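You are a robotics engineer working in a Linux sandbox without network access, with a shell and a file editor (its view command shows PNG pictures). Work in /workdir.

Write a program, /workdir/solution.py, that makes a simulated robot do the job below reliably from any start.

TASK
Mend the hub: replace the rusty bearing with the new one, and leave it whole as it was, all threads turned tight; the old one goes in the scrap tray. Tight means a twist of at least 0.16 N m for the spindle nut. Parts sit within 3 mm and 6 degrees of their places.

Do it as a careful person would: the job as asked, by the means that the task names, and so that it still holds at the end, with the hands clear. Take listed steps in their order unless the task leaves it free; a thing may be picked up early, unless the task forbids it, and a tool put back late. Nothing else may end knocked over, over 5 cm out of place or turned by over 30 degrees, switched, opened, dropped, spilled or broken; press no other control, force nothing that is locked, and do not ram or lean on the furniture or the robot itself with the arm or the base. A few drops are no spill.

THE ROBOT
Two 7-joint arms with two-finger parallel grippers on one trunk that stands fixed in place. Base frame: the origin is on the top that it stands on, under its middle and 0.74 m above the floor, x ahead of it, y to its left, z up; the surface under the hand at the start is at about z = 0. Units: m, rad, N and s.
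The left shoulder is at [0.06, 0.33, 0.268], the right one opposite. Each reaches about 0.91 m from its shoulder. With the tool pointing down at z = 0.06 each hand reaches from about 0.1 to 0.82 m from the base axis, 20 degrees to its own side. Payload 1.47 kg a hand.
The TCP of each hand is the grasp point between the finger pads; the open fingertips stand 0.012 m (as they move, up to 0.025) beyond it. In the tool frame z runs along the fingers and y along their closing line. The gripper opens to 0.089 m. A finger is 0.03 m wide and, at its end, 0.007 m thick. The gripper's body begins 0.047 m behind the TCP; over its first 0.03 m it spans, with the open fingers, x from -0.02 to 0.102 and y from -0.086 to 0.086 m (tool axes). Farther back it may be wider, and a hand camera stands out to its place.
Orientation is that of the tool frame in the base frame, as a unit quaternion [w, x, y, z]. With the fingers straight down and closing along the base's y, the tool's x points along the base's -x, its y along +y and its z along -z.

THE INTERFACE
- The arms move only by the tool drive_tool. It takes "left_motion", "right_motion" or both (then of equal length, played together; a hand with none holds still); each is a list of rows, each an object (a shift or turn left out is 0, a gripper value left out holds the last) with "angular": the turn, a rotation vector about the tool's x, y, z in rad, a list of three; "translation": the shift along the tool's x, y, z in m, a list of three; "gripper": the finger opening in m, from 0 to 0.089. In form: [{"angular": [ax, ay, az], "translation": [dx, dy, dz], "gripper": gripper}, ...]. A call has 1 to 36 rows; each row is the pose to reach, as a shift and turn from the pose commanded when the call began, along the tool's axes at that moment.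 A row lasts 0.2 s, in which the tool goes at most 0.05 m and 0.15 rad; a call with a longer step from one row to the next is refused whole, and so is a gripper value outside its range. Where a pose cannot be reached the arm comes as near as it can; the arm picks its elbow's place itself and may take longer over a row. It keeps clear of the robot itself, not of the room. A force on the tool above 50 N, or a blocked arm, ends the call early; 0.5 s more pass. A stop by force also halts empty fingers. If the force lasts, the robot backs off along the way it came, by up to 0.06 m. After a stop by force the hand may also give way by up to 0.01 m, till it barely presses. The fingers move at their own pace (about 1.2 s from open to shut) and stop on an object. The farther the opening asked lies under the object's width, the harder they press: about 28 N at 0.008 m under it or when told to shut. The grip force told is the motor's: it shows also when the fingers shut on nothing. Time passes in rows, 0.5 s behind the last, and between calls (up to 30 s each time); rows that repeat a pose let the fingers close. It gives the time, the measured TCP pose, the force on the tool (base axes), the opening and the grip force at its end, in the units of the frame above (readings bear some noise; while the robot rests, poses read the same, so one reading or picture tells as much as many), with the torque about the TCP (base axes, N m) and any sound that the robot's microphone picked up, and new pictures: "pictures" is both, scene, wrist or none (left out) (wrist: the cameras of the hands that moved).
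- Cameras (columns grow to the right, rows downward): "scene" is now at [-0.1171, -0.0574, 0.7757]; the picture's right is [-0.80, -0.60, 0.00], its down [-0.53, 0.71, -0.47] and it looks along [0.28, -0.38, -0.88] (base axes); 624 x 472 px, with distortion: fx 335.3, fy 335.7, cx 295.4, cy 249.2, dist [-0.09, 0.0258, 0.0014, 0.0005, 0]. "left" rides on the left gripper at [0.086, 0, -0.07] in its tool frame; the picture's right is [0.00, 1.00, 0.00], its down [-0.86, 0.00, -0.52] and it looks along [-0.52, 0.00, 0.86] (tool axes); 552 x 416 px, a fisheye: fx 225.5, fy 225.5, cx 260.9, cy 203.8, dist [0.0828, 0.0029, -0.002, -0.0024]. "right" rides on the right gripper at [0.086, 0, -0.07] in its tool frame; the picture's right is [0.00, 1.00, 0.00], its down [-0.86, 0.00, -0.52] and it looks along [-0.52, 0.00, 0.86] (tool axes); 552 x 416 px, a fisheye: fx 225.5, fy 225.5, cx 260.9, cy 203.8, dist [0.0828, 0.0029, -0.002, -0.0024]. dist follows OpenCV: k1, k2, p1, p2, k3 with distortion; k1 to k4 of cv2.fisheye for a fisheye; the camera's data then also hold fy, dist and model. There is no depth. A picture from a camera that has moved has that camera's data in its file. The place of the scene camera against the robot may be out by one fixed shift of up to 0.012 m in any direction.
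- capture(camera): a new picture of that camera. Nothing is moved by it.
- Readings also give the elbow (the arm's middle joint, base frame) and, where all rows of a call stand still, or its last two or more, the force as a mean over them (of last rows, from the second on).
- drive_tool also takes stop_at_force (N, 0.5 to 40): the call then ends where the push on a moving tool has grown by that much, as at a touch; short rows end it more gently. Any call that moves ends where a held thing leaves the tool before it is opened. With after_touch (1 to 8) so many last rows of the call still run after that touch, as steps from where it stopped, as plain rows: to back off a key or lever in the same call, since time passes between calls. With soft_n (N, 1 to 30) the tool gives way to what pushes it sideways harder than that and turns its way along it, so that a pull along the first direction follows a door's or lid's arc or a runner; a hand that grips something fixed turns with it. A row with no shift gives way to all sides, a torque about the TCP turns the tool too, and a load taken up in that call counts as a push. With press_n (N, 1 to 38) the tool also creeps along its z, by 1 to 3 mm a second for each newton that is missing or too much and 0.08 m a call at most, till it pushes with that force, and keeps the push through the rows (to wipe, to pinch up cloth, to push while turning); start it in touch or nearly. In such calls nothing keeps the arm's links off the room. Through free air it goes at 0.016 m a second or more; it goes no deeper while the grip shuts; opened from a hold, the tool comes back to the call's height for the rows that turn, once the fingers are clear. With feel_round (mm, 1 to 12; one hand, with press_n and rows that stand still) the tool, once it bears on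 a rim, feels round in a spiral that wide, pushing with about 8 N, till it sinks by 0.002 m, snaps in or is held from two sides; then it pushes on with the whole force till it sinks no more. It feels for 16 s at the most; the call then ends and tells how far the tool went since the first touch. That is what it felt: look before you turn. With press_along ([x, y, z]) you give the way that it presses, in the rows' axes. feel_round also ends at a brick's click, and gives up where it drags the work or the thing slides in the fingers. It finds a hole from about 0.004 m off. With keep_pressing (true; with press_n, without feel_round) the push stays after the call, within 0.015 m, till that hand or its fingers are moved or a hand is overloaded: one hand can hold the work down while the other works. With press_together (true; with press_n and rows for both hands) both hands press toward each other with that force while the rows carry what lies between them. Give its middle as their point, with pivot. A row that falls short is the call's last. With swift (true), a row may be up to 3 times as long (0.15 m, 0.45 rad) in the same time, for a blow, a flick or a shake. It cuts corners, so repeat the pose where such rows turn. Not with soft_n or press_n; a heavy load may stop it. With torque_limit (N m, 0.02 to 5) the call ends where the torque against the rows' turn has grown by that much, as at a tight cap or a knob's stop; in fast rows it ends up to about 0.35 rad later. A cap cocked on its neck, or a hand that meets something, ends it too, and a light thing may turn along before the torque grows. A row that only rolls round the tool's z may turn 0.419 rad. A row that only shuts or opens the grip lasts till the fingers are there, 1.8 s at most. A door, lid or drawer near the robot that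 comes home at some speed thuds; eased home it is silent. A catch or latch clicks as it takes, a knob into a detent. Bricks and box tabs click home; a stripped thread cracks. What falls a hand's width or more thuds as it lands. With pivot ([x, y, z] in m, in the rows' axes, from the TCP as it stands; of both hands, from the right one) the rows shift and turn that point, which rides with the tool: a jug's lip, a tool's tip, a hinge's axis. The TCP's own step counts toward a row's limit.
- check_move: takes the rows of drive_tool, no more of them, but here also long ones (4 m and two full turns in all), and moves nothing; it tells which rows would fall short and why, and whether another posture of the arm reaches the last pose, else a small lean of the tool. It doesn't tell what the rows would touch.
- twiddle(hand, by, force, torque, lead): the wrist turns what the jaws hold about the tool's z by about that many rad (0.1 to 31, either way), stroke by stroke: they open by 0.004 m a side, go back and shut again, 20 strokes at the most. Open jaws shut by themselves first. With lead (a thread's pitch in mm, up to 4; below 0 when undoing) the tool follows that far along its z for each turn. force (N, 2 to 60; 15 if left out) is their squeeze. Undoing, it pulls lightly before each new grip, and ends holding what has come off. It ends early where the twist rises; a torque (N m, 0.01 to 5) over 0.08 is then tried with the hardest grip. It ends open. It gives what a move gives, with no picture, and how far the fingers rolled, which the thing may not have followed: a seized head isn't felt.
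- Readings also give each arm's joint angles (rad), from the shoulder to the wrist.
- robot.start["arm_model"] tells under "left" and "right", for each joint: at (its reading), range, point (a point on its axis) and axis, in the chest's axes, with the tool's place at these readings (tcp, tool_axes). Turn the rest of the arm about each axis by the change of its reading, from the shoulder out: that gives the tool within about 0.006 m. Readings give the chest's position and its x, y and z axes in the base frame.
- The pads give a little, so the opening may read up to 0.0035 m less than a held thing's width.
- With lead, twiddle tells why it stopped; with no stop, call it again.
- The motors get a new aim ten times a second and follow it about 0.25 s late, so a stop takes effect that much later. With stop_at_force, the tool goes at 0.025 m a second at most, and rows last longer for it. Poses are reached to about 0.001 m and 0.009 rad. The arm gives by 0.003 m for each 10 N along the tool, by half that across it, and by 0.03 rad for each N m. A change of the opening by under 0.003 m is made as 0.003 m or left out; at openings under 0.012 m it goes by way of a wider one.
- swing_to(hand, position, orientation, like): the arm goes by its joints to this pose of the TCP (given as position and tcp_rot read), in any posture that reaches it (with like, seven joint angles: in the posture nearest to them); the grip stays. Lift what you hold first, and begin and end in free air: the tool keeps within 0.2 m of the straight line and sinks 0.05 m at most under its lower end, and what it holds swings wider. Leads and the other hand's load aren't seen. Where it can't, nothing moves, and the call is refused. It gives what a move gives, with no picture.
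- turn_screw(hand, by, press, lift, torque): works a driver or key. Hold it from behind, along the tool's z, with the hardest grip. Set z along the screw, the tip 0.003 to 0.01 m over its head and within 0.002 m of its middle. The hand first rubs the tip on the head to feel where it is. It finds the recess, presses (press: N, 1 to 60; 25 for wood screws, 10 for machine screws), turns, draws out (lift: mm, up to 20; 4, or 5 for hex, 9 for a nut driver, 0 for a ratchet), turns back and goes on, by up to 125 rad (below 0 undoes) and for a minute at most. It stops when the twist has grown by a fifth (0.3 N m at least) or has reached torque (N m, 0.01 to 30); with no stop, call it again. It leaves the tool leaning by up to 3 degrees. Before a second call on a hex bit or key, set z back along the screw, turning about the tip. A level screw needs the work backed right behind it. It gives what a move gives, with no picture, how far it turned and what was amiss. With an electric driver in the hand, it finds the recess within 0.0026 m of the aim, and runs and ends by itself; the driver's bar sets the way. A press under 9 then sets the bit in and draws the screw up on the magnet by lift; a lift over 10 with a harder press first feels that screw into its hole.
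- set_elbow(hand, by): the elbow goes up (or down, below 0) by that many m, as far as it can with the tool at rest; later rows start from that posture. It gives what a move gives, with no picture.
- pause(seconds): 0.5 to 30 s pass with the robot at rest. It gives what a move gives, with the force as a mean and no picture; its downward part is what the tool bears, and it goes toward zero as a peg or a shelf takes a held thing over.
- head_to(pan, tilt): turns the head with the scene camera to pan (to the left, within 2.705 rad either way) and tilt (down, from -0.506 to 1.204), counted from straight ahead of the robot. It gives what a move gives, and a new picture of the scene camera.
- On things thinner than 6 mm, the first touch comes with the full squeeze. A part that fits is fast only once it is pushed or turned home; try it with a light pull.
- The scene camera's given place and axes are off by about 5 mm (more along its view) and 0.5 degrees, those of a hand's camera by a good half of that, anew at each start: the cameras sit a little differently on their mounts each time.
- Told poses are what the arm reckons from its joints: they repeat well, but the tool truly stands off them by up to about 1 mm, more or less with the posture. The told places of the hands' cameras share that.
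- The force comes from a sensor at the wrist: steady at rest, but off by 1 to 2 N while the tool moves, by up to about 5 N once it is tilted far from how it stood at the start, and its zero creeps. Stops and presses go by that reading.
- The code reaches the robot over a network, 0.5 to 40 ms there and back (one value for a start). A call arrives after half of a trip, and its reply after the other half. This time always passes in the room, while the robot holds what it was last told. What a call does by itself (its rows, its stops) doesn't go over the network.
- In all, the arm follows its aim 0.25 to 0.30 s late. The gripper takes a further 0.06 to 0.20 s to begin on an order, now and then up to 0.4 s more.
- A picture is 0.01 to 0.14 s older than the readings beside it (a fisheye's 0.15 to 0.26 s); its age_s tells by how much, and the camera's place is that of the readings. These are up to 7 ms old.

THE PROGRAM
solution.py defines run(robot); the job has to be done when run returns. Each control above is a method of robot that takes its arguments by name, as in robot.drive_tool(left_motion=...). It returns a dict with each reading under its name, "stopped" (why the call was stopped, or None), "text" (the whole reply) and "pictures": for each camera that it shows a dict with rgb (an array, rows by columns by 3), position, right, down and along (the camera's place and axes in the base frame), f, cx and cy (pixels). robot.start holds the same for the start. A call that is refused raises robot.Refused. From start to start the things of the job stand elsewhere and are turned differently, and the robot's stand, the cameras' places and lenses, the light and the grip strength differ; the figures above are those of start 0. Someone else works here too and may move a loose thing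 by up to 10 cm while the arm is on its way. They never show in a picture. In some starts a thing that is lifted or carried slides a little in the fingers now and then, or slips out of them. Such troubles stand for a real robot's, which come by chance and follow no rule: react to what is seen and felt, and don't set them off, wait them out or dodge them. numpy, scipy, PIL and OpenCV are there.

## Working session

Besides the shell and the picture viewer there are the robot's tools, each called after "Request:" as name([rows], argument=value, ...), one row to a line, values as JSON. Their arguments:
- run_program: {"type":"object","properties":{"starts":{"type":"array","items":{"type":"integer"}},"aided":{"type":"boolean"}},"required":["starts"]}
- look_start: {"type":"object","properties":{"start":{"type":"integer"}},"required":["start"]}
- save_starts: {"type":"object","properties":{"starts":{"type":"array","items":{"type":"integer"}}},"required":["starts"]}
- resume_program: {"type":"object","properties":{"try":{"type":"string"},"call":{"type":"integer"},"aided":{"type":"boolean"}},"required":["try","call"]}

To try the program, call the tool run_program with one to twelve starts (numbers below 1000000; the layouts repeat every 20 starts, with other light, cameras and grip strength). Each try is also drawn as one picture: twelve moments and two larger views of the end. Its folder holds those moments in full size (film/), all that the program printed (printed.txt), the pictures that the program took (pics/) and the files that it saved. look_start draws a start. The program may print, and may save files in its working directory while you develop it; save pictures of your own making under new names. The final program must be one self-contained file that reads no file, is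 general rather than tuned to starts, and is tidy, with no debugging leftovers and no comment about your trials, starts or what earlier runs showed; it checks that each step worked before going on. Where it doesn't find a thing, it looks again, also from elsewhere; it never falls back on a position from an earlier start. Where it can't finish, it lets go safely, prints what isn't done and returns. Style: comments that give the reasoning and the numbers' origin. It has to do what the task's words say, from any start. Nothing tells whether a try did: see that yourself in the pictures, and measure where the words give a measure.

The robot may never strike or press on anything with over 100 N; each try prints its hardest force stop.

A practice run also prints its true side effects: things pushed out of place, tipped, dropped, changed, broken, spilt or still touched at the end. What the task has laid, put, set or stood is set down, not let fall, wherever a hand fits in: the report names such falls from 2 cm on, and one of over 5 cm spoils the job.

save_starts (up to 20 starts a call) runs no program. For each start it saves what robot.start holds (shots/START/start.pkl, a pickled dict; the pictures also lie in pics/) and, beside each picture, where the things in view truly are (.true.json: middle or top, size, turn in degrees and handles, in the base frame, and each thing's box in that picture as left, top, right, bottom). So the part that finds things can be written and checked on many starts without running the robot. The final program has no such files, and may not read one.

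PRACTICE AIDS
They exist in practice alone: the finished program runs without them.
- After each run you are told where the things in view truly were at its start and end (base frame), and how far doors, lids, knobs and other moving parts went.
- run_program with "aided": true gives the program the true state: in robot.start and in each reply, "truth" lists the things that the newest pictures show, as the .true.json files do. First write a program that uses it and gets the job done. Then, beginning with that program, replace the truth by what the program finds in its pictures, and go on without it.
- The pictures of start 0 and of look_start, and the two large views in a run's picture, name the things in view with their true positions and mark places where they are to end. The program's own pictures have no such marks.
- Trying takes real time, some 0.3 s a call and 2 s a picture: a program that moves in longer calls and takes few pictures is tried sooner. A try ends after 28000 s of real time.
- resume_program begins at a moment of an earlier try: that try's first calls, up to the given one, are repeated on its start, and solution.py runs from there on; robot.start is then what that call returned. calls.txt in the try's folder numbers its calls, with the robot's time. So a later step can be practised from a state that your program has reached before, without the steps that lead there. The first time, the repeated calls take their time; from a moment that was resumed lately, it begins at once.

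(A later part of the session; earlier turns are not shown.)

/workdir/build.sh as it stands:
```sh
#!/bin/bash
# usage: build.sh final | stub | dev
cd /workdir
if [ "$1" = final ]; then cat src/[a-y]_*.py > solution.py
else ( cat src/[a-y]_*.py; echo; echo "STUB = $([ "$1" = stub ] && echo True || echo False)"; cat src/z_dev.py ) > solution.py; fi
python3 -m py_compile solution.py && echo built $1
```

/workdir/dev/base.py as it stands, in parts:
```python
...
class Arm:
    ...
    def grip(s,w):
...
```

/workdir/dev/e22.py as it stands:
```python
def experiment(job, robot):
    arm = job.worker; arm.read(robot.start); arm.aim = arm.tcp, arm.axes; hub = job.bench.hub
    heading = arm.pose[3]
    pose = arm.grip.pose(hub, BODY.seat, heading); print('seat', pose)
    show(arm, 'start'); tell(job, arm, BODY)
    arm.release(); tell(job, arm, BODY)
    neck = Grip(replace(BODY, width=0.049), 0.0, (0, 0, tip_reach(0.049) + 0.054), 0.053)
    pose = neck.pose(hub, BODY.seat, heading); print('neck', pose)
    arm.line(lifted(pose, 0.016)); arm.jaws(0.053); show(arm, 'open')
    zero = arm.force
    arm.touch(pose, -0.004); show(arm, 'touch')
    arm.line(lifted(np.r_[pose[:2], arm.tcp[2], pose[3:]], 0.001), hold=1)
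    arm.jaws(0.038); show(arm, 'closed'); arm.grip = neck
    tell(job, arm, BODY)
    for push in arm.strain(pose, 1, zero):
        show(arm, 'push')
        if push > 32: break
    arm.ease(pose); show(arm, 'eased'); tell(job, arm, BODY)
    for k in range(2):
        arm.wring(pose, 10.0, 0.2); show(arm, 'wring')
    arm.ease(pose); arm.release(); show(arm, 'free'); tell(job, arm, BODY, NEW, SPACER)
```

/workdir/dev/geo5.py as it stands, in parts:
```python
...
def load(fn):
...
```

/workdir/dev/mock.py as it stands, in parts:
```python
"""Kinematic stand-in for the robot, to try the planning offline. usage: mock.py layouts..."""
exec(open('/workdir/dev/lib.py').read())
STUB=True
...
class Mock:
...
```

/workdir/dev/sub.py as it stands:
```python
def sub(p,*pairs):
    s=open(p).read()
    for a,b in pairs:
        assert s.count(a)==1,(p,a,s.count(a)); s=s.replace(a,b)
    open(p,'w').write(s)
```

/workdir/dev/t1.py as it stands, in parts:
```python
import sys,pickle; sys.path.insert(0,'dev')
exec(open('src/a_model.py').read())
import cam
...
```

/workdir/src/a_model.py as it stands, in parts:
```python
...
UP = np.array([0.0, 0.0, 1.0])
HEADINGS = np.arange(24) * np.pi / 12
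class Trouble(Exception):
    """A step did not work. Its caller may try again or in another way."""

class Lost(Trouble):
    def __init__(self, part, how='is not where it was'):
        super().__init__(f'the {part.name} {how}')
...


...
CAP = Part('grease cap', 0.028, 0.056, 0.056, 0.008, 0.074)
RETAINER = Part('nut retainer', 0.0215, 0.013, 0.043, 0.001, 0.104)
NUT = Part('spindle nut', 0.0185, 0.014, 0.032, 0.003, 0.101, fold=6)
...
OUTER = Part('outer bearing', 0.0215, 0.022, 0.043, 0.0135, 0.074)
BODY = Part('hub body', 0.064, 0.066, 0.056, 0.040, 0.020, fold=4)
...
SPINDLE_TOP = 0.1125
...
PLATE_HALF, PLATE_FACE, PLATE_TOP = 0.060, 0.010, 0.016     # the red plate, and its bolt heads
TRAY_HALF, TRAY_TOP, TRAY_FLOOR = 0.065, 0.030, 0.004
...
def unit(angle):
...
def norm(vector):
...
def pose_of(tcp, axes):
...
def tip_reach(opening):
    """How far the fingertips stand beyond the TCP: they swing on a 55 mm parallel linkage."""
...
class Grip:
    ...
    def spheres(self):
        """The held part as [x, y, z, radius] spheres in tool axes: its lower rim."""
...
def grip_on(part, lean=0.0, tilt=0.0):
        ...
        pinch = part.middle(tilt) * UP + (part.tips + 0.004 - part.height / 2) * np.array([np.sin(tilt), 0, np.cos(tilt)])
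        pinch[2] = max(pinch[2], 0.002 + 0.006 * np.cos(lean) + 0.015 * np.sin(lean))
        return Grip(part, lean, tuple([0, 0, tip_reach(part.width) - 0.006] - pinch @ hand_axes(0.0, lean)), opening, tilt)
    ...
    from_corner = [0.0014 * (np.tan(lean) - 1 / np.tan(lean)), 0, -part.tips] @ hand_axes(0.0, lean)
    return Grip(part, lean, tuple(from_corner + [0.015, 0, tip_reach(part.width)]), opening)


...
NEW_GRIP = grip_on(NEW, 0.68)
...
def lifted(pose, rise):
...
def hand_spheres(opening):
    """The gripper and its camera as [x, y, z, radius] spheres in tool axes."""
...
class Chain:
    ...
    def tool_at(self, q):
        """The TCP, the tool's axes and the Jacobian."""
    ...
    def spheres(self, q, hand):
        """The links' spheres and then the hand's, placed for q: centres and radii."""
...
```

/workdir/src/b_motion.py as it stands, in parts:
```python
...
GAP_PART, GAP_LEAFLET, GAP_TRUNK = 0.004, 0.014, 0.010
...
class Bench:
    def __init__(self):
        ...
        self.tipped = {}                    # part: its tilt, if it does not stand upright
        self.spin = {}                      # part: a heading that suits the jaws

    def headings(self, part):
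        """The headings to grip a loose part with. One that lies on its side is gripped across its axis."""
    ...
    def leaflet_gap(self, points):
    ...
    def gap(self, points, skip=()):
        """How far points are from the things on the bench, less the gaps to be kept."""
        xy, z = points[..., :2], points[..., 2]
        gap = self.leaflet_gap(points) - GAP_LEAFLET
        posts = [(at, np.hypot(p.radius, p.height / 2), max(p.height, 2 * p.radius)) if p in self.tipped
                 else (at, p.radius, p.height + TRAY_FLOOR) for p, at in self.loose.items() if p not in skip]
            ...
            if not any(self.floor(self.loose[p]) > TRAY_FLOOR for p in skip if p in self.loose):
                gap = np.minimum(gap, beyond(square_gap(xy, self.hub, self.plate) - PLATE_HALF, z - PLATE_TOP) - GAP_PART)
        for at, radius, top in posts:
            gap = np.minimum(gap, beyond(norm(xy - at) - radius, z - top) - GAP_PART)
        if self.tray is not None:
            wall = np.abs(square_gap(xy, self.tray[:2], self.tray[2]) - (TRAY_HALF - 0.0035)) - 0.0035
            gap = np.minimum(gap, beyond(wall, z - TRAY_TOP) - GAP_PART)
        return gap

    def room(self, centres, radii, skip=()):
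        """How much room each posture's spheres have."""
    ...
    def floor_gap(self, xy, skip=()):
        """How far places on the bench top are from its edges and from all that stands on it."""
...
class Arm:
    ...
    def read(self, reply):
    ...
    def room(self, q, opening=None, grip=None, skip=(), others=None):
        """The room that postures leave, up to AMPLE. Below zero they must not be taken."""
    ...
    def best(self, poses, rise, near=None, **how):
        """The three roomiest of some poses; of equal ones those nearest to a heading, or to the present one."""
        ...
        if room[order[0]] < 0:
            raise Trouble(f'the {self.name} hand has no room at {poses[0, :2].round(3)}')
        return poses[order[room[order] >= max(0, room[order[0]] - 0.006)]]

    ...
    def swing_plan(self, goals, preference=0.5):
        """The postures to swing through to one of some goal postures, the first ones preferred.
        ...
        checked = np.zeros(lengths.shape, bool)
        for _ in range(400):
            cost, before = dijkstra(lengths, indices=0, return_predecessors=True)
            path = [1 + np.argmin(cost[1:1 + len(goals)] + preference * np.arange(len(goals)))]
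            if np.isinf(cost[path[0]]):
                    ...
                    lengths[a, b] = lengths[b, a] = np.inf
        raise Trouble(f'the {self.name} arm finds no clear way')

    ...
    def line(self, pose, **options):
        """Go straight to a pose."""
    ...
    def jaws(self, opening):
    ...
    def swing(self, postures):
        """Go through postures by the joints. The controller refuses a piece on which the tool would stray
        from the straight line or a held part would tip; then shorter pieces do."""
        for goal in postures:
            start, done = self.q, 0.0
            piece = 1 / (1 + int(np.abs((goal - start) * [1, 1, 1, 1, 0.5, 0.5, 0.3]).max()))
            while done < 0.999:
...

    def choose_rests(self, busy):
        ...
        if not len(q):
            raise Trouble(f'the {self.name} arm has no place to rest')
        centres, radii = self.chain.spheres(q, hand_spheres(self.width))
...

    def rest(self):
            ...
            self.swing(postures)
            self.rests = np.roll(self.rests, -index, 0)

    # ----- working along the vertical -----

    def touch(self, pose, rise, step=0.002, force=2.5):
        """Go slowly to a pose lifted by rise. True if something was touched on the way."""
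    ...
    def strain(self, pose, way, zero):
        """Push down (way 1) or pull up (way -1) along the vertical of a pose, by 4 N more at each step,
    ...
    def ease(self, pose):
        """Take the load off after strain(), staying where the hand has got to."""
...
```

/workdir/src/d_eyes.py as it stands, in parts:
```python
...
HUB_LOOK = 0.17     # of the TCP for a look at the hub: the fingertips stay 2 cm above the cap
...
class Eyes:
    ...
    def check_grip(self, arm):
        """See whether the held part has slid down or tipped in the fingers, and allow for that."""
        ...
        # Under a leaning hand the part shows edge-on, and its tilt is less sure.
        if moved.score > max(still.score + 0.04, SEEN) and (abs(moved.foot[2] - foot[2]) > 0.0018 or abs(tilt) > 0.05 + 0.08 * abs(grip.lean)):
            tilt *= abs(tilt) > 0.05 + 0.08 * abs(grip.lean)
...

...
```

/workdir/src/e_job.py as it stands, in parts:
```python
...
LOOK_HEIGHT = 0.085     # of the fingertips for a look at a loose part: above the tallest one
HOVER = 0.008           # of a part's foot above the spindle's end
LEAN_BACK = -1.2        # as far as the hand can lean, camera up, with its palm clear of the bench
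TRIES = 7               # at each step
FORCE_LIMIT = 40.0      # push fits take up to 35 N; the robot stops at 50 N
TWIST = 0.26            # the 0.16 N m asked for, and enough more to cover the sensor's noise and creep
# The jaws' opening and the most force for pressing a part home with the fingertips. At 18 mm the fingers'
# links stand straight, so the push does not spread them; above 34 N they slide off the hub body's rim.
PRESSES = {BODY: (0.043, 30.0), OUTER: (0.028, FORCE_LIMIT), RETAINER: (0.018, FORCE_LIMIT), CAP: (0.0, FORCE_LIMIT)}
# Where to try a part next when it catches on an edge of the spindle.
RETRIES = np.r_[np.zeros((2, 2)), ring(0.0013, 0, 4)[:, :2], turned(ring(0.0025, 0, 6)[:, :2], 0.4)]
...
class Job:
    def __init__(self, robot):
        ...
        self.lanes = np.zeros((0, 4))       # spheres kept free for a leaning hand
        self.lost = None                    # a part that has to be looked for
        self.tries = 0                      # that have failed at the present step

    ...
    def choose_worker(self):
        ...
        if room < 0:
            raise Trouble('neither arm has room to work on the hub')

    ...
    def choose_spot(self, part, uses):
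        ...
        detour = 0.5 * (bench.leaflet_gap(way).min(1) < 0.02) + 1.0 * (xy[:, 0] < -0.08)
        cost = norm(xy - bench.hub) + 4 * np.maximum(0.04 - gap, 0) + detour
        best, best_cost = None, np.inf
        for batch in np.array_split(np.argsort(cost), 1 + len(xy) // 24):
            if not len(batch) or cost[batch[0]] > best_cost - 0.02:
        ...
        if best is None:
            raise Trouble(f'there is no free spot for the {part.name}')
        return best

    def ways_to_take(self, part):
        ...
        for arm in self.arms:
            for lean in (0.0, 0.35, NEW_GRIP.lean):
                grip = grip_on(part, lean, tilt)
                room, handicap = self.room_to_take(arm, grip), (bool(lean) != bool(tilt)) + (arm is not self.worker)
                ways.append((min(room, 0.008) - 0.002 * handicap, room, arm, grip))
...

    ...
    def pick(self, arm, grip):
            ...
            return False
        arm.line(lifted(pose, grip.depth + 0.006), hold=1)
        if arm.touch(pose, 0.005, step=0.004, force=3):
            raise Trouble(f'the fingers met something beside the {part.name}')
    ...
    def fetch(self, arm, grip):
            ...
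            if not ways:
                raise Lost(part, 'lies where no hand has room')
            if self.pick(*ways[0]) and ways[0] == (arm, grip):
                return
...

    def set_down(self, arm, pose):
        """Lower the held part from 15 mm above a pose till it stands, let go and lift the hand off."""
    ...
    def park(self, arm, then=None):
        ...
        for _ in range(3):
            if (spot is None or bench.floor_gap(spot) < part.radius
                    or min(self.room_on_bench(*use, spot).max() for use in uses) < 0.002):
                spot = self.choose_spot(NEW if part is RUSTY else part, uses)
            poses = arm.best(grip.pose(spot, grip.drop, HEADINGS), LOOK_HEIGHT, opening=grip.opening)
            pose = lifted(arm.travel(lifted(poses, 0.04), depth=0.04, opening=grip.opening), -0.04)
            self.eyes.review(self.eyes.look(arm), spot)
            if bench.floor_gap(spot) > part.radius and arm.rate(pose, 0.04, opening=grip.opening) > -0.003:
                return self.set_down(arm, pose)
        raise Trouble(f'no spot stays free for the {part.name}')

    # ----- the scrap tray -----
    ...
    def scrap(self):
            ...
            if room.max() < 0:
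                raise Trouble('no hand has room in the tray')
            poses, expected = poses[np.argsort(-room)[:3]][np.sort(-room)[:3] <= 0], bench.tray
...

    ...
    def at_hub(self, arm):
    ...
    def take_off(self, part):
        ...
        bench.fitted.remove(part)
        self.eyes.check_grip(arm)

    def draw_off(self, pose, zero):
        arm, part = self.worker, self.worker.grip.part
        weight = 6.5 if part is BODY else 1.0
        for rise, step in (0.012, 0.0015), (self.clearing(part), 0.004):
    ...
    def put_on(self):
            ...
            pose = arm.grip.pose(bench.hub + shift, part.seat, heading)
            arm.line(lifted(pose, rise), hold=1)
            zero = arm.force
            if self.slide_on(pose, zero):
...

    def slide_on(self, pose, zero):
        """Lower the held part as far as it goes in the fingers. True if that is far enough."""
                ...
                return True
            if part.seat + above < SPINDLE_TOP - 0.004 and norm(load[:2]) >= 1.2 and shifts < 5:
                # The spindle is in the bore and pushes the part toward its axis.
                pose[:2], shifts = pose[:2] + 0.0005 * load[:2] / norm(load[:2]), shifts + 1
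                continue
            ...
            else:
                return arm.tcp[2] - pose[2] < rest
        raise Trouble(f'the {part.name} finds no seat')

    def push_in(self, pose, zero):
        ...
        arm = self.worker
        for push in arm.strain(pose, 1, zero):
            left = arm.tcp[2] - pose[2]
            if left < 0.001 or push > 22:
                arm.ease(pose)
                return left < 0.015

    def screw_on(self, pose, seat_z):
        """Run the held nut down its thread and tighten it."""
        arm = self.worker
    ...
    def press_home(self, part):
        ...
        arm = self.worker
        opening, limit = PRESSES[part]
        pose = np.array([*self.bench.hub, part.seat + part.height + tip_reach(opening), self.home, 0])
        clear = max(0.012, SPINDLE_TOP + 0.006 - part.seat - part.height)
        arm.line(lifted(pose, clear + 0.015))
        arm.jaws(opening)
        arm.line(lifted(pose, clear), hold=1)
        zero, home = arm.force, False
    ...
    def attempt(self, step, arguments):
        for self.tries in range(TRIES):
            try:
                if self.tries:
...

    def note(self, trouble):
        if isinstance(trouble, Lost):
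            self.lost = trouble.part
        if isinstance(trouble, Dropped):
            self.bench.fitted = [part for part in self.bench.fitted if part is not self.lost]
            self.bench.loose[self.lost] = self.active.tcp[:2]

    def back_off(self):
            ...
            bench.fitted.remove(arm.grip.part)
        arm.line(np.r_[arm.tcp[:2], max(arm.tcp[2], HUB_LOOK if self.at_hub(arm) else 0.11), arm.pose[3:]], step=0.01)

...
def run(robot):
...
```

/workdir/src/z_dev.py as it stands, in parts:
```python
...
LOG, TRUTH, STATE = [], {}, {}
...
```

```bash
cd /workdir; sed -i 's/^    heading = arm.pose\[3\]/    heading = arm.pose[3]; arm.grip = grip_on(BODY)/' dev/e22.py; python dev/resume.py 032_start111 376 dev/e22.py dev; tail -22 solution.py | cut -c1-150 | head -6
```

```text
built dev
SAVED = b'\x80\x04\x952"\x00\x00\x00\x00\x00\x00}\x94(\x8c\x03job\x94}\x94(\x8c\x06worker\x94\x8c\x03ARM\x94\x8c\x05right\x94\x86\x94\x8c\x06active\x9
def experiment(job, robot):
    arm = job.worker; arm.read(robot.start); arm.aim = arm.tcp, arm.axes; hub = job.bench.hub
    heading = arm.pose[3]; arm.grip = grip_on(BODY)
    pose = arm.grip.pose(hub, BODY.seat, heading); print('seat', pose)
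    show(arm, 'start'); tell(job, arm, BODY)
```

Request:
resume_program(try="032_start111", call=376, aided=true)

```text
start 111: the program ran to its end; ended at 620 s after 32 calls; force stops 0; side effects: none; picture: runs/034_start111/film.png
truly, at the start (base frame, m): new bearing middle [0.218, 0.117, 0.01], turned 59.0 degrees; alloy hub body middle [0.222, 0.245, 0.053], turned -90.0 degrees; grease cap middle [0.222, 0.245, 0.102], turned -90.0 degrees; scrap tray top [0.162, -0.056, 0.004], turned -94.0 degrees; trailer hub leaflet middle [0.57, 0.35, 0.133], turned -75.0 degrees; scrap tray middle [0.162, -0.056, 0.015], turned -94.0 degrees
truly, at the end (base frame, m): copper spacer sleeve middle [0.222, 0.245, 0.059], turned 45.0 degrees; alloy hub body middle [0.221, 0.246, 0.053], turned 180.0 degrees; small outer bearing middle [0.305, 0.347, 0.011], turned -75.0 degrees; thick spindle washer middle [0.385, 0.043, 0.003], turned -89.0 degrees; spindle nut middle [0.226, 0.363, 0.007], turned -90.0 degrees; blue nut retainer middle [0.383, 0.14, 0.007], turned -90.0 degrees; grease cap middle [0.369, 0.252, 0.028], turned -89.0 degrees; rusty bearing middle [0.162, -0.056, 0.014], turned -108.0 degrees; scrap tray top [0.162, -0.056, 0.004], turned -94.0 degrees; scrap tray middle [0.162, -0.056, 0.015], turned -94.0 degrees; trailer hub leaflet middle [0.57, 0.35, 0.133], turned -75.0 degrees
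seat [0.22072842 0.24604724 0.08201395 1.56796748 0.        ]
start [221.3 244.8  89.9] h89.8 l0.2 F [ 0.2 -0.1 -6. ] T [ 0.07 -0.12  0.  ] w56.0 
   true hub body ([0.221, 0.245, 0.061], [0.028, 0.094], -180.0, 0, '')
   true hub body ([0.221, 0.245, 0.061], [0.028, 0.094], -180.0, 0, '')
neck [0.22072842 0.24604724 0.09717073 1.56796748 0.        ]
open [220.2 246.5 113.6] h89.8 l-0.3 F [-0.2  0.   0. ] T [ 0.01 -0.02  0.  ] w52.9 
touch [220.9 246.5 101.2] h89.8 l-0.2 F [-0.3 -0.5  1.4] T [-0.04 -0.08 -0.01] w52.9 
closed [221.2 245.7 102.7] h89.8 l-0.0 F [2.3 0.1 0.9] T [-0.05 -0.07  0.  ] w48.7 
   true hub body ([0.221, 0.245, 0.059], [0.025, 0.092], -180.0, 0, '')
push [221.1 245.9 102.6] h89.8 l0.1 F [ 1.  -2.1  4.7] T [-0.11 -0.1  -0.02] w48.7 
push [221.2 246.1 102.4] h89.8 l0.1 F [1.3 0.1 7.4] T [-0.09 -0.18 -0.01] w48.7 
push [221.3 246.6 102.1] h89.8 l-0.1 F [0.7 0.2 9.9] T [-0.1  -0.23  0.  ] w48.7 
push [221.4 246.6 100.7] h89.8 l-0.2 F [ 0.8  0.9 11.7] T [-0.01 -0.22  0.02] w48.7 
push [221.4 246.6 100.6] h89.8 l-0.3 F [ 0.3 -1.8 16.1] T [-0.06 -0.12  0.01] w48.7 
push [221.1 246.6  99.7] h89.8 l-0.2 F [ 0.5 -1.4 18.3] T [-0.06 -0.02  0.  ] w48.7 
push [221.1 246.3  97.3] h89.8 l0.2 F [ 1.9 -0.2 18.1] T [ 0.   -0.05  0.01] w48.7 
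push [221.2 246.4  97. ] h89.8 l0.2 F [ 0.5 -2.  22.4] T [-0.1  -0.01  0.  ] w48.7 
push [221.3 246.3  96.8] h89.8 l0.1 F [ 0.  -3.3 26.9] T [-0.13  0.02 -0.01] w48.7 
push [221.  245.9  96.4] h89.8 l-0.3 F [ 1.3 -0.7 27.8] T [-0.05 -0.02  0.  ] w48.7 
push [221.  245.9  96.4] h89.8 l-0.2 F [-0.7 -4.6 32.5] T [-0.11 -0.01 -0.03] w48.7 
eased [220.8 245.9  96.4] h89.8 l-0.0 F [2.4 0.9 0.3] T [-0.02 -0.03  0.  ] w48.7 
   true hub body ([0.221, 0.246, 0.053], [0.02, 0.086], -180.0, 0, '')
wring [221.2 246.1  96.4] h89.5 l-0.2 F [ 1.6 -6.9 12.1] T [-0.12  0.04 -0.2 ] w48.7 
wring [221.2 246.2  96.4] h89.4 l-0.0 F [ 1.4 -7.1 12.1] T [-0.13  0.06 -0.18] w48.7 
free [220.3 245.9  96.7] h89.8 l-0.0 F [-0.6 -0.5  0.2] T [ 0.09 -0.08  0.  ] w52.9 
   true hub body ([0.221, 0.246, 0.053], [0.02, 0.086], 180.0, 0, '')
   true new bearing None
   true spacer ([0.222, 0.245, 0.059], [0.044, 0.073], 45.0, 0, '')
calls 32 clock None cpu 1 step None
```

```bash
cd /workdir; cat > /tmp/p1.py <<'EOF'
import sys; sys.path.insert(0,'/workdir/dev')
from sub import sub
sub('src/a_model.py',
('''class Lost(Trouble):''','''class Cramped(Trouble):
    """There is no room for a move, with the gaps that are being kept."""


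class Lost(Trouble):'''),
('''0.002 + 0.006 * np.cos(lean) + 0.015 * np.sin(lean))''','''0.002 + 0.006 * np.cos(lean) + 0.015 * abs(np.sin(lean)))'''),
('''tuple(from_corner + [0.015, 0, tip_reach(part.width)])''','''tuple(from_corner + [0.015 * np.sign(lean), 0, tip_reach(part.width)])'''),
)
sub('src/b_motion.py',
('''        self.spin = {}                      # part: a heading that suits the jaws
''','''        self.spin = {}                      # part: a heading that suits the jaws
        self.daring = 0.0                   # the share of the gaps that is given up, where nothing else helps
'''),
('''        xy, z = points[..., :2], points[..., 2]
        gap = self.leaflet_gap(points) - GAP_LEAFLET
''','''        xy, z, margin = points[..., :2], points[..., 2], GAP_PART * (1 - self.daring)
        gap = self.leaflet_gap(points) - GAP_LEAFLET * (1 - self.daring)
'''),
('''z - PLATE_TOP) - GAP_PART)''','''z - PLATE_TOP) - margin)'''),
('''z - top) - GAP_PART)''','''z - top) - margin)'''),
('''z - TRAY_TOP) - GAP_PART)''','''z - TRAY_TOP) - margin)'''),
('''raise Trouble(f'the {self.name} hand has no room at''','''raise Cramped(f'the {self.name} hand has no room at'''),
('''raise Trouble(f'the {self.name} arm finds no clear way')''','''raise Cramped(f'the {self.name} arm finds no clear way')'''),
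('''raise Trouble(f'the {self.name} arm has no place to rest')''','''raise Cramped(f'the {self.name} arm has no place to rest')'''),
('''        """Go through postures by the joints. The controller refuses a piece on which the tool would stray
        from the straight line or a held part would tip; then shorter pieces do."""''',
'''        """Go through postures by the joints. The controller picks its own way between two postures, so the
        pieces are short. It refuses one on which the tool would stray or a held part tip; then half of it does."""'''),
('''[1, 1, 1, 1, 0.5, 0.5, 0.3]''','''[2, 2, 2, 2, 1.5, 1.5, 1]'''),
('''            self.rests = np.roll(self.rests, -index, 0)
''','''            self.rests = np.roll(self.rests, -index, 0)
            self.rests[0] = self.q      # the controller may have put the elbow a little elsewhere
'''),
)
sub('src/d_eyes.py',
('''> 0.0018 or''','''> 0.003 or'''))
sub('src/e_job.py',
('''TRIES = 7 ''','''TRIES = 8 '''),
('''# The jaws' opening and the most force for pressing a part home with the fingertips. At 18 mm the fingers'
# links stand straight, so the push does not spread them; above 34 N they slide off the hub body's rim.
PRESSES = {BODY: (0.043, 30.0), OUTER: (0.028, FORCE_LIMIT), RETAINER: (0.018, FORCE_LIMIT), CAP: (0.0, FORCE_LIMIT)}
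''','''# For pressing a part home: the jaws' opening, and the height on the part at which the fingertips bear.
# At 18 mm the fingers' links stand straight, so the push does not spread them. The hub body's rim is
# too narrow for them: they bear on its shoulder instead, closed round its neck.
PRESSES = {BODY: (0.049, 0.054), OUTER: (0.028, OUTER.height), RETAINER: (0.018, RETAINER.height), CAP: (0.0, CAP.height)}
'''),
('''        self.lost = None                    # a part''','''        self.shunned = []                   # spots that the held part has failed to get to
        self.lost = None                    # a part'''),
('''raise Trouble('neither arm has room''','''raise Cramped('neither arm has room'''),
('''raise Trouble(f'there is no free spot''','''raise Cramped(f'there is no free spot'''),
('''raise Trouble('no hand has room in the tray')''','''raise Cramped('no hand has room in the tray')'''),
('''        cost = norm(xy - bench.hub) + 4 * np.maximum(0.04 - gap, 0) + detour
''','''        cost = norm(xy - bench.hub) + 4 * np.maximum(0.04 - gap, 0) + detour
        cost += sum(0.5 * (norm(xy - at) < 0.05) for at in self.shunned)
'''),
('''for lean in (0.0, 0.35, NEW_GRIP.lean):''','''for lean in (0.0, 0.35, NEW_GRIP.lean, -0.25):'''),
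('''(bool(lean) != bool(tilt)) + (arm is not self.worker)''','''(bool(lean) != bool(tilt)) + (lean < 0) + (arm is not self.worker)'''),
('''        arm.line(lifted(pose, grip.depth + 0.006), hold=1)
        if arm.touch(pose, 0.005, step=0.004, force=3):''','''        arm.line(lifted(pose, rise), hold=1)
        if arm.touch(pose, 0.005, step=0.005, force=3):'''),
('''                raise Lost(part, 'lies where no hand has room')
''','''                self.lost = part    # it may have been seen in a wrong place
                raise Cramped(f'no hand has room at the {part.name}')
'''),
('''            if (spot is None or bench.floor_gap(spot) < part.radius
''','''            if (spot is None or self.shunned or bench.floor_gap(spot) < part.radius
'''),
('''            poses = arm.best(grip.pose(spot, grip.drop, HEADINGS), LOOK_HEIGHT, opening=grip.opening)
''','''            self.shunned.append(spot)
            poses = arm.best(grip.pose(spot, grip.drop, HEADINGS), LOOK_HEIGHT, opening=grip.opening)
'''),
('''                return self.set_down(arm, pose)
''','''                self.set_down(arm, pose)
                return self.shunned.clear()
'''),
('''            self.eyes.check_grip(arm)
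            pose = arm.grip.pose(bench.hub + shift, part.seat, heading)
''','''            self.eyes.check_grip(arm)
            if part is NUT:
                self.gauge_nut(heading)
            pose = arm.grip.pose(bench.hub + shift, part.seat, heading)
'''),
('''    def slide_on(self, pose, zero):''','''    def gauge_nut(self, heading):
        """The nut sinks only 4 mm before its thread takes, which is too little to tell by the pictures' height.
        So feel where its foot is, on the spindle's end with the bore to one side."""
        arm = self.worker
        pose = arm.grip.pose(self.bench.hub + 0.006 * unit(heading), SPINDLE_TOP, heading)
        arm.line(lifted(pose, HOVER), hold=1)
        if arm.touch(pose, -0.006):
            arm.grip = replace(arm.grip, foot=tuple(arm.grip.foot + (pose[2] - arm.tcp[2]) * UP @ arm.axes))
        arm.line(np.r_[pose[:2], arm.tcp[2] + HOVER, pose[3:]])

    def slide_on(self, pose, zero):'''),
('''            if part.seat + above < SPINDLE_TOP - 0.004 and norm(load[:2]) >= 1.2 and shifts < 5:
                # The spindle is in the bore and pushes the part toward its axis.
''','''            if norm(load[:2]) >= 1.2 and shifts < 5:
                # The spindle, or the chamfer at its end, pushes the part toward its axis.
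'''),
('''                return arm.tcp[2] - pose[2] < rest
''','''                return arm.tcp[2] - pose[2] < max(rest, 0.006)      # it may have slid in the fingers
'''),
('''        opening, limit = PRESSES[part]
        pose = np.array([*self.bench.hub, part.seat + part.height + tip_reach(opening), self.home, 0])
        clear = max(0.012, SPINDLE_TOP + 0.006 - part.seat - part.height)
        arm.line(lifted(pose, clear + 0.015))
        arm.jaws(opening)
''','''        opening, height = PRESSES[part]
        pose = np.array([*self.bench.hub, part.seat + height + tip_reach(opening), self.home, 0])
        clear, slack = max(0.012, SPINDLE_TOP + 0.006 - part.seat - height), 0.004 * (part is BODY)
        arm.line(lifted(pose, clear + 0.015))
        arm.jaws(opening + slack)
'''),
('''            for push in arm.strain(pose, 1, zero):
                # A snap fit that takes the whole force in silence, and is down, was home already.
                home = 'snap' in arm.heard or push > (limit if part in (CAP, RETAINER) else 21) and arm.tcp[2] - pose[2] < 0.0012
                if home or push > limit:
                    break
            arm.ease(pose)
        left = arm.tcp[2] - pose[2]
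''','''            if slack:
                arm.line(np.r_[pose[:2], arm.tcp[2] + 0.001, pose[3:]], hold=1)
                arm.jaws(opening - 0.012)
            for push in arm.strain(pose, 1, zero):
                # A snap fit that takes the whole force in silence, and is down, was home already.
                firm = push > (FORCE_LIMIT if part in (CAP, RETAINER) else 24)
                home = 'snap' in arm.heard or firm and arm.tcp[2] - pose[2] < 0.0012
                if home or push > FORCE_LIMIT:
                    break
            arm.ease(pose)
        left = arm.tcp[2] - pose[2]
        if slack:
            arm.jaws(opening + 0.012)
'''),
('''        for self.tries in range(TRIES):
''','''        self.bench.daring = 0.0
        for self.tries in range(TRIES):
'''),
('''    def note(self, trouble):
''','''    def note(self, trouble):
        if isinstance(trouble, Cramped):
            self.bench.daring = min(self.bench.daring + 0.3, 0.9)
'''),
('''        arm.line(np.r_[arm.tcp[:2], max(arm.tcp[2], HUB_LOOK if self.at_hub(arm) else 0.11), arm.pose[3:]], step=0.01)''',
'''        pose = pose_of(*arm.aim)
        arm.line(lifted(pose, max(0, (HUB_LOOK if self.at_hub(arm) else 0.11) - pose[2])), step=0.01)'''),
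)
EOF
python /tmp/p1.py; cat dev/mockall.sh; wc -l dev/mock*.py; grep -n "touch\|stop_at_force" dev/mock.py | head -20
```

```text
export OMP_NUM_THREADS=1 OPENBLAS_NUM_THREADS=1; cd /workdir
(timeout 560 python3 dev/mock.py $(seq 0 9) $1 > /tmp/a.txt 2>&1 &  timeout 560 python3 dev/mock.py $(seq 10 19) $1 > /tmp/b.txt 2>&1; wait); cat /tmp/a.txt /tmp/b.txt | grep -v "^  off\|^The hub\|^Giving" | sed "s/'attempt', //; s/step finish//; s/'//g" | tr '\n' ' ' | sed 's/--- /\n/g' | cut -c1-260
103 dev/mock.py
39:    def drive_tool(s,left_motion=None,right_motion=None,stop_at_force=None,torque_limit=None,**kw):
46:            s.clock+=max(0.2,norm(p-pp)/0.025 if stop_at_force else 0); pp,pR=p,X; h0=a.pose[3]
81:            if stop_at_force and abs(s.F[n][2])>0.01: s.F[n]=np.sign(s.F[n])*stop_at_force; stopped='the force asked'
```

```bash
cd /workdir; python - <<'EOF'
import sys; sys.path.insert(0,'/workdir/dev')
from sub import sub
sub('src/e_job.py',
('''            self.bench.loose[self.lost] = self.active.tcp[:2]
''','''            self.bench.loose[self.lost], self.shunned = self.active.tcp[:2], []
'''))
EOF
cat dev/mock.py
```

```text
"""Kinematic stand-in for the robot, to try the planning offline. usage: mock.py layouts..."""
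exec(open('/workdir/dev/lib.py').read())
STUB=True
exec(compile(open('/workdir/src/z_dev.py').read(),'dev','exec'),globals())
class Refused(Exception): pass
class Mock:
    Refused=Refused
    def __init__(s,i,shake=None):
        s.d=sweep(i); s.start=s.d['start']; s.T=T=true_things(i); s.b=b=true_bench(i); s.clock=0; s.heads=0
        b.plate=np.radians(T['alloy hub body']['yaw'])
        s.A=dict(zip(('left','right'),arms_of(s.start,b)))
        s.foot={p:np.r_[b.hub,p.seat] for p in b.fitted}; s.foot[NEW]=np.r_[b.loose[NEW],0]
        s.yaw={p:b.plate for p in s.foot}; s.nut=4.4*2*np.pi; s.held={}; s.F={n:np.zeros(3) for n in s.A}; s.Tq={n:np.zeros(3) for n in s.A}
        s.worst=(1,'')
    def reply(s,stopped=None,text=''):
        r=dict(stopped=stopped,text=text,clock=round(s.clock,1),pictures={})
        for n,a in s.A.items():
            r.update({n+'_position':a.tcp.tolist(),n+'_tcp_rot':np.roll(Rotation.from_matrix(a.axes).as_quat(),1).tolist(),n+'_force':s.F[n].tolist(),n+'_torque':s.Tq[n].tolist(),n+'_grip_width':a.width,n+'_joint angles':a.q.tolist()})
        return r
    def truth(s):
        return [dict(name=NAMES[p],centre=(f+[0,0,p.height/2]).tolist(),yaw=np.degrees(s.yaw[p]),tilt=0) for p,f in s.foot.items()]+[s.T['scrap tray']]
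    def head_to(s,pan,tilt):
        r=s.reply(); r['pictures']=s.d['sweep'][int(round(pan/0.75))+2]['pictures']; r['truth']=s.truth(); return r
    def pause(s,seconds): s.clock+=seconds; return s.reply()
    def capture(s,camera):
        r=s.reply(); r['pictures']={camera:s.start['pictures'][camera]}; r['truth']=s.truth(); return r
    def check(s,a,what):
        near=norm(a.tcp[:2]-s.b.hub)<0.05
        skip=('hub',)*bool(near)+tuple(p for p,xy in s.b.loose.items() if norm(xy-a.tcp[:2])<0.04)
        r=float(a.room(a.q,skip=skip,grip=a.grip))
        if r<s.worst[0]: s.worst=(r,f"{STATE.get('step')} {LOG[-1]['where'][1:]} {what} {(np.array(a.terms)*1000).round()} {a.pose.round(2)}")
    def swing_to(s,hand,position,orientation,like):
        a=s.A[hand]
        for q in np.linspace(a.q,like,12): set_q(a,q); s.check(a,'swing')
        s.clock+=3; return s.reply()
    def support(s,p,xy):
        if norm(xy-s.b.hub)<0.006: return p.seat+(min(s.nut,4*2*np.pi)/2/np.pi*PITCH if p is NUT else 0)
        return TRAY_FLOOR if square_gap(xy,s.b.tray[:2],s.b.tray[2])<0.06 else 0
    def drive_tool(s,left_motion=None,right_motion=None,stop_at_force=None,torque_limit=None,**kw):
        n='left' if left_motion else 'right'; a=s.A[n]; rows=left_motion or right_motion; o,R=a.aim; text=''; stopped=None
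        assert len(rows)<=36
        pp,pR=o,R
        for row in rows:
            p,X=o+R@row['translation'],R@rotation(row['angular'])
            assert norm(p-pp)<0.0501 and norm(rotvec(pR.T@X))<0.1501,('long row',norm(p-pp),norm(rotvec(pR.T@X)))
            s.clock+=max(0.2,norm(p-pp)/0.025 if stop_at_force else 0); pp,pR=p,X; h0=a.pose[3]
            pose=np.array([*p,bearing_of(X[:,1])+np.pi/2,np.arcsin(-X[2,0])]); turn=wrap(pose[3]-h0)
            low=tip_reach(a.width)*np.cos(pose[4])+0.015*abs(np.sin(pose[4])); high=9; s.Tq[n]=np.zeros(3); top=None
            if n in s.held:
                part,foot=s.held[n]; f=p+X@foot; on=norm(f[:2]-s.b.hub)<0.006
                if part is NUT and on and s.foot[NUT][2]<0.1105:
                    s.nut=min(s.nut+turn,4.4*2*np.pi); s.Tq[n][2]=max(0,-s.nut)*1.5
                    if s.nut<3.99*2*np.pi: high=s.support(part,f[:2])-(X@foot)[2]
                    if torque_limit and s.Tq[n][2]>torque_limit: stopped='the torque asked'
                low=max(low,s.support(part,f[:2])-(X@foot)[2])
            elif norm(p[:2]-s.b.hub)<0.006 and s.b.fitted and a.width<s.b.fitted[-1].width-0.005:
                top=s.b.fitted[-1]; low=top.seat+top.height+tip_reach(a.width)
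            z=np.clip(p[2],low,max(low,high)); s.F[n]=np.array([0,0,(z-p[2])/0.0005]); pose[2]=z
            if top and s.F[n][2]>20: text='heard: snap'
            q,miss=a.chain.solve(a.q,pose,6); set_q(a,q); a.aim=p,X
            if miss>0.002: text='out of reach'; a.aim=a.tcp,a.axes; break
            if n in s.held: s.foot[part]=a.tcp+a.axes@foot; s.yaw[part]+=turn
            if 'gripper' in row:
                g=row['gripper']; assert 0<=g<=0.089,g
                s.clock+=0.6*(len(rows)==1)
                if n in s.held and g>part.width:
                    del s.held[n]; f=s.foot[part]; sup=s.support(part,f[:2]); a.grip=None
                    if f[2]-sup>0.012: print('FALL',part.name,f[2]-sup)
                    f[2]=sup
                    if norm(f[:2]-s.b.hub)<0.006: s.b.fitted.append(part)
                    else: s.b.loose[part]=f[:2].copy()
                elif n not in s.held:
                    tip=a.tcp+a.axes[:,2]*0.02
                    for c in s.b.fitted[-1:]+list(s.b.loose):
                        f=s.foot[c]
                        if norm(f[:2]-tip[:2])<0.02 and f[2]-0.012<tip[2]<f[2]+c.height and g<c.width<a.width:
                            s.held[n]=(c,(f-a.tcp)@a.axes); a.grip=Grip(c,pose[4],tuple(s.held[n][1]),0.07)
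                            s.b.loose.pop(c) if c in s.b.loose else s.b.fitted.remove(c); break
                a.width=s.held[n][0].width-0.001 if n in s.held else g
            s.check(a,'drive')
            if stop_at_force and abs(s.F[n][2])>0.01: s.F[n]=np.sign(s.F[n])*stop_at_force; stopped='the force asked'
            if stopped: a.aim=a.tcp,a.axes; break
        s.clock+=0.5
        return s.reply(stopped,text)
MAPS=[]
def draw(j,i):
    b=j.bench; g=np.arange(0,1.5,0.004); xy=np.stack(np.meshgrid(1.0-g[:310],0.75-g,indexing='ij'),-1); px=lambda p:(int((0.75-p[1])/0.004),int((1.0-p[0])/0.004))
    im=np.zeros(xy.shape[:2]+(3,),'u1'); im[b.inside(xy)>0]=(60,90,60); im[(b.floor_gap(xy)<0)&(b.inside(xy)>0.012)]=(140,140,140)
    seen=set()
    for e in LOG:
        for k,v in e.get('state',{}).get('bench',{}).get('loose',{}).items():
            key=(k[1],*np.round(v,2))
            if key not in seen:
                seen.add(key); p=[p for p in NAMES if p.name==k[1]][0]; cv2.circle(im,px(v),int(p.radius/0.004),(0,255,255),1); cv2.putText(im,k[1].split()[-1][:2] if 'bear' not in k[1] else k[1][0].upper(),(px(v)[0]-6,px(v)[1]+4),0,0.35,(255,255,255),1)
    for l in j.lanes: cv2.circle(im,px(l),1,(255,0,255),-1)
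    cv2.putText(im,str(i),(3,14),0,0.5,(0,255,255),1); return im
if __name__=='__main__':
    for i in [int(a) for a in sys.argv[1:] if a.isdigit()]:
        LOG.clear(); TRUTH.clear(); STATE.clear(); STATE['mock']=True; t=time.time()
        m=Mock(i); print('---',i); run(m); j=STATE['job']
        print('  worker',j.worker and j.worker.name,'worst %.4f'%m.worst[0],m.worst[1],'swings',sum(e['call']=='swing_to' for e in LOG),'picks',sum('pick' in e['where'] and 'close' in e['where'] for e in LOG),'%.0fs'%(time.time()-t),flush=True)
        if 'map' in sys.argv: MAPS.append(draw(j,i))
    if 'map' in sys.argv: cv2.imwrite(f'/workdir/pics/map{i}.png',tile(MAPS,min(5,len(MAPS))))
```

```bash
cd /workdir; python - <<'EOF'
import sys; sys.path.insert(0,'/workdir/dev')
from sub import sub
sub('dev/mock.py',
('''        if norm(xy-s.b.hub)<0.006: return p.seat''','''        if p is NUT and 0.004<norm(xy-s.b.hub)<0.012: return SPINDLE_TOP
        if norm(xy-s.b.hub)<0.006: return p.seat'''),
('''on=norm(f[:2]-s.b.hub)<0.006''','''on=norm(f[:2]-s.b.hub)<0.004'''),
('''a.width<s.b.fitted[-1].width-0.005:
                top=s.b.fitted[-1]; low=top.seat+top.height+tip_reach(a.width)''','''a.width<s.b.fitted[-1].width-0.002:
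                top=s.b.fitted[-1]; low=top.seat+PRESSES.get(top,(0,top.height))[1]+tip_reach(a.width)'''),
('''a.width=s.held[n][0].width-0.001 if n in s.held else g''','''a.width=s.held[n][0].width-0.001 if n in s.held else max(g,0.0487) if top is BODY else g'''),
)
EOF
./build.sh stub; bash dev/mockall.sh
```

```text
built stub

0 calls 401 clock 753.5 cpu 14 step refit grease cap   worker left worst 0.0000 scrap [scrap, set_down, release, jaws, drive] drive [  0. 108.  49.  22.] [ 0.26 -0.42  0.03  0.96  0.62] swings 8 picks 8 14s 
1 While withdrawing: the right arm finds no clear way. calls 485 clock 854.9 cpu 36 step refit grease cap   worker right worst -0.0005 scrap [scrap, set_down, release, jaws, drive] drive [-0. 77. 88. 34.] [ 0.22 -0.11  0.03  1.31  0.62] swings 12 picks 8 23s 
2 calls 402 clock 758.2 cpu 51 step refit grease cap   worker left worst -0.0005 scrap [scrap, set_down, release, jaws, drive] drive [ -0. 109.  63.  19.] [ 0.29 -0.44  0.03  1.22  0.62] swings 11 picks 8 14s 
3 calls 400 clock 770.2 cpu 66 step refit grease cap   worker left worst -0.0021 scrap [scrap, set_down, release, jaws, drive] drive [-2. 85. 58. 25.] [ 0.33 -0.41  0.03  1.75  0.62] swings 9 picks 8 16s 
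4 calls 485 clock 836.5 cpu 81 step refit grease cap   worker right worst 0.0000 scrap [scrap, set_down, release, jaws, drive] drive [ 0. 39. 69. 20.] [ 0.14 -0.12  0.03  0.52  0.62] swings 10 picks 8 15s 
5 calls 409 clock 774.7 cpu 96 step refit grease cap   worker right worst 0.0006 scrap [scrap, set_down, release, jaws, drive] drive [  1. 171.  52.  13.] [ 0.29 -0.19  0.03 -0.96  0.62] swings 16 picks 8 15s 
6 calls 412 clock 793.6 cpu 116 step refit grease cap   worker left worst -0.0105 scrap [scrap, set_down, touch, line, line_to, drive] drive [-10.  55.  15.  -9.] [ 0.34 -0.44  0.03  2.62  0.62] swings 23 picks 8 20s 
7 calls 399 clock 759.8 cpu 131 step refit grease cap   worker left worst -0.0005 scrap [scrap, set_down, release, jaws, drive] drive [ -0. 170.  90.  34.] [ 0.27  0.14  0.03 -0.26  0.62] swings 10 picks 8 15s 
8 calls 426 clock 850.8 cpu 158 step refit grease cap   worker left worst -0.0031 scrap [scrap, line, line_to, drive] drive [66. 71. 15. -3.] [ 0.27 -0.37  0.12  3.05  0.16] swings 17 picks 9 28s 
9 calls 466 clock 935.5 cpu 181 step refit grease cap   worker left worst -0.0069 strip washer [strip, park, travel, swing] swing [ -7. 170.  74.  22.] [ 0.32  0.06  0.08 -1.55 -0.  ] swings 56 picks 9 23s 
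10 calls 409 clock 794.8 cpu 22 step refit grease cap   worker left worst -0.0016 scrap [scrap, set_down, release, jaws, drive] drive [-2. 91. 50. 43.] [ 0.28 -0.39  0.03  1.31  0.62] swings 16 picks 8 22s 
11 calls 501 clock 887.3 cpu 38 step refit grease cap   worker right worst -0.0003 refit nut retainer [refit, put_on, over_spindle, travel, swing] swing [ -0. 100.  15.  31.] [ 0.23  0.33  0.11  1.06 -0.  ] swings 29 picks 8 16s 
12 calls 457 clock 907.6 cpu 62 step refit grease cap   worker left worst 0.0003 scrap [scrap, fetch, pick, travel, swing] swing [  0. 213.  94.  39.] [ 0.36 -0.08  0.2  -1.27  0.1 ] swings 48 picks 9 24s 
13 calls 527 clock 957.2 cpu 83 step refit grease cap   worker right worst 0.0002 refit new bearing [refit, fetch, pick, touch, line, line_to, drive] drive [66.  4. 20.  0.] [ 0.09 -0.03  0.08 -0.79  0.35] swings 31 picks 9 22s 
14 calls 411 clock 799.3 cpu 103 step refit grease cap   worker left worst -0.0055 scrap [scrap, set_down, release, jaws, drive] drive [-6. 94. 52. 30.] [ 0.42 -0.37  0.03  2.71  0.62] swings 21 picks 8 20s 
15 calls 453 clock 896.8 cpu 126 step refit grease cap   worker left worst -0.0104 scrap [scrap, travel, swing] swing [-10. 173.  76.  24.] [ 0.38 -0.13  0.1  -0.84 -0.  ] swings 41 picks 9 23s 
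16 calls 465 clock 915.6 cpu 154 step refit grease cap   worker left worst -0.0011 strip washer [strip, park, travel, drive] drive [ 14. 146. 130.  -1.] [ 0.54 -0.2   0.14 -0.52 -0.  ] swings 52 picks 9 28s 
17 calls 408 clock 777.2 cpu 171 step refit grease cap   worker right worst -0.0005 scrap [scrap, set_down, release, jaws, drive] drive [ -0. 165.  52.  12.] [ 0.21 -0.19  0.03 -0.09  0.62] swings 17 picks 8 17s 
18 calls 465 clock 937.7 cpu 200 step refit grease cap   worker left worst -0.0023 scrap [scrap, fetch, pick, use, rest, swing] swing [ -2. 157. 133.  15.] [ 0.53 -0.2   0.3   3.86  0.45] swings 53 picks 9 28s 
19 calls 408 clock 795.5 cpu 221 step refit grease cap   worker left worst -0.0018 scrap [scrap, set_down, release, jaws, drive] drive [ -2. 147.  96.  42.] [ 0.48 -0.31  0.03  2.71  0.62] swings 13 picks 8 21s 
```

```bash
cd /workdir; cat > /tmp/m1.py <<'EOF'
import sys; sys.argv=['x']
src=open('/workdir/dev/mock.py').read().split("if __name__")[0]
exec(src)
LOG.clear(); STATE['mock']=True
m=Mock(1); run(m); j=STATE['job']; a=j.worker
print(a.pose.round(2), a.q.round(2), a.other.q.round(2))
print(a.room(a.q), np.array(a.terms).round(3))
print(a.rests.round(1)[:,[0,2]].T); print(a.room(a.rests).round(3)); print(np.array(a.terms).round(3))
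print(j.bench.hub, j.bench.leaflet)
EOF
OMP_NUM_THREADS=1 python /tmp/m1.py &
cat > /tmp/m2.py <<'EOF'
import sys; sys.argv=['x']
src=open('/workdir/dev/mock.py').read().split("if __name__")[0]
exec(src)
_c=Mock.check
def check(s,a,what):
    w=s.worst[0]; _c(s,a,what)
    if s.worst[0]<w and s.worst[0]<-0.004:
        hand=hand_spheres(a.width); c,r=a.chain.spheres(a.q,hand if a.grip is None else np.r_[hand,a.grip.spheres()])
        j=STATE['job']
        s.info=(round(s.worst[0],4),'leaflet true',(s.b.leaflet_gap(c)-r).min().round(4),'believed',(j.bench.leaflet_gap(c)-r).min().round(4), 'believed room', (j.bench.gap(c)-r)[8:].min().round(4), j.bench.daring)
Mock.check=check
for i in 15,9,6:
    LOG.clear(); TRUTH.clear(); STATE.clear(); STATE['mock']=True
    m=Mock(i); run(m); print(i,m.info)
EOF
OMP_NUM_THREADS=1 python /tmp/m2.py | grep -v "^calls\|mended"; wait
```

```text
The hub is mended.
While withdrawing: the right arm finds no clear way.
calls 485 clock 854.9 cpu 26 step refit grease cap
[0.12 0.19 0.18 0.26 0.  ] [ 1.67  0.24 -0.24  1.88  0.07  1.02  1.14] [-2.7   0.    0.9   0.95  0.    2.19  0.  ]
0.005726305464355752 [0.023 0.098 0.006 0.065]
[[-2.7 -2.4 -2.1 -1.8  2.1  1.8  1.5 -1.5  1.2 -2.7 -2.4  0.9]
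 [ 0.  -0.3 -0.6 -0.9 -2.7 -2.4 -2.1 -1.2 -1.8  2.1  1.8 -1.5]]
[0.009 0.018 0.018 0.018 0.009 0.02  0.02  0.018 0.02  0.009 0.02  0.02 ]
[[0.018 0.018 0.018 0.018 0.036 0.036 0.036 0.018 0.036 0.036 0.036 0.036]
 [0.196 0.196 0.196 0.196 0.259 0.254 0.23  0.196 0.207 0.259 0.259 0.188]
 [0.133 0.133 0.133 0.133 0.133 0.133 0.133 0.133 0.133 0.133 0.133 0.133]
 [0.009 0.024 0.024 0.024 0.009 0.024 0.024 0.024 0.024 0.009 0.024 0.024]]
[0.122 0.195] [0.375      0.225      0.20943951]
15 (-0.0104, 'leaflet true', np.float64(0.0036), 'believed', np.float64(0.0138), 'believed room', np.float64(-0.0002), 0.0)
9 (-0.0069, 'leaflet true', np.float64(0.0071), 'believed', np.float64(0.0138), 'believed room', np.float64(-0.0002), 0.0)
6 (-0.0105, 'leaflet true', np.float64(0.0035), 'believed', np.float64(0.0062), 'believed room', np.float64(-0.0078), 0.0)
```

```bash
cd /workdir; cat > /tmp/m1.py <<'EOF'
import sys; sys.argv=['x']
src=open('/workdir/dev/mock.py').read().split("if __name__")[0]
exec(src)
LOG.clear(); STATE['mock']=True
m=Mock(1); run(m); j=STATE['job']; a=j.worker
for pref in 10,2,0.5,0:
    t=time.time()
    try: p,i=a.swing_plan(a.rests,pref); print(pref,i,len(p),[pose_of(*a.chain.tool_at(q)[:2]).round(2).tolist() for q in p],time.time()-t)
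    except Cramped as e: print(pref,e,time.time()-t)
for k in range(12):
    t=time.time()
    try: p,i=a.swing_plan(a.rests[k:k+1]); print(k,len(p),time.time()-t)
    except Cramped as e: print(k,e,time.time()-t)
EOF
OMP_NUM_THREADS=1 python /tmp/m1.py
```

```text
The hub is mended.
While withdrawing: the right arm finds no clear way.
calls 485 clock 854.9 cpu 26 step refit grease cap
10 the right arm finds no clear way 2.752995491027832
2 the right arm finds no clear way 2.7027835845947266
0.5 4 1 [[0.36, -0.53, 0.58, -0.6, -0.0]] 0.04744863510131836
0 11 1 [[0.36, -0.53, 0.58, -0.6, 0.0]] 0.039346933364868164
0 3 1.3863463401794434
1 3 1.1084930896759033
2 3 0.8579545021057129
3 3 0.8397197723388672
4 1 0.037583112716674805
5 1 0.03724956512451172
6 1 0.03679966926574707
7 3 0.8922858238220215
8 1 0.03706860542297363
9 1 0.04023027420043945
10 1 0.03985142707824707
11 1 0.03645634651184082
```

```bash
cd /workdir; python - <<'EOF'
import sys; sys.path.insert(0,'/workdir/dev')
from sub import sub
sub('src/b_motion.py',
('''        for _ in range(400):
''','''        for patience in np.linspace(1, 0, 1000) ** 2:    # the longer the search, the sooner any goal will do
'''),
('''+ preference * np.arange(len(goals)))]''','''+ patience * preference * np.arange(len(goals)))]'''))
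EOF
./build.sh stub; OMP_NUM_THREADS=1 python /tmp/m1.py | head -5; ./build.sh dev
```

```text
built stub
The hub is mended.
calls 495 clock 884.9 cpu 25 step refit grease cap
10 0 1 [[-0.27, -0.48, 0.58, 3.58, 0.0]] 0.03801107406616211
2 0 1 [[-0.27, -0.48, 0.58, 3.58, 0.0]] 0.039016008377075195
0.5 0 1 [[-0.27, -0.48, 0.58, 3.58, 0.0]] 0.03910017013549805
built dev
```

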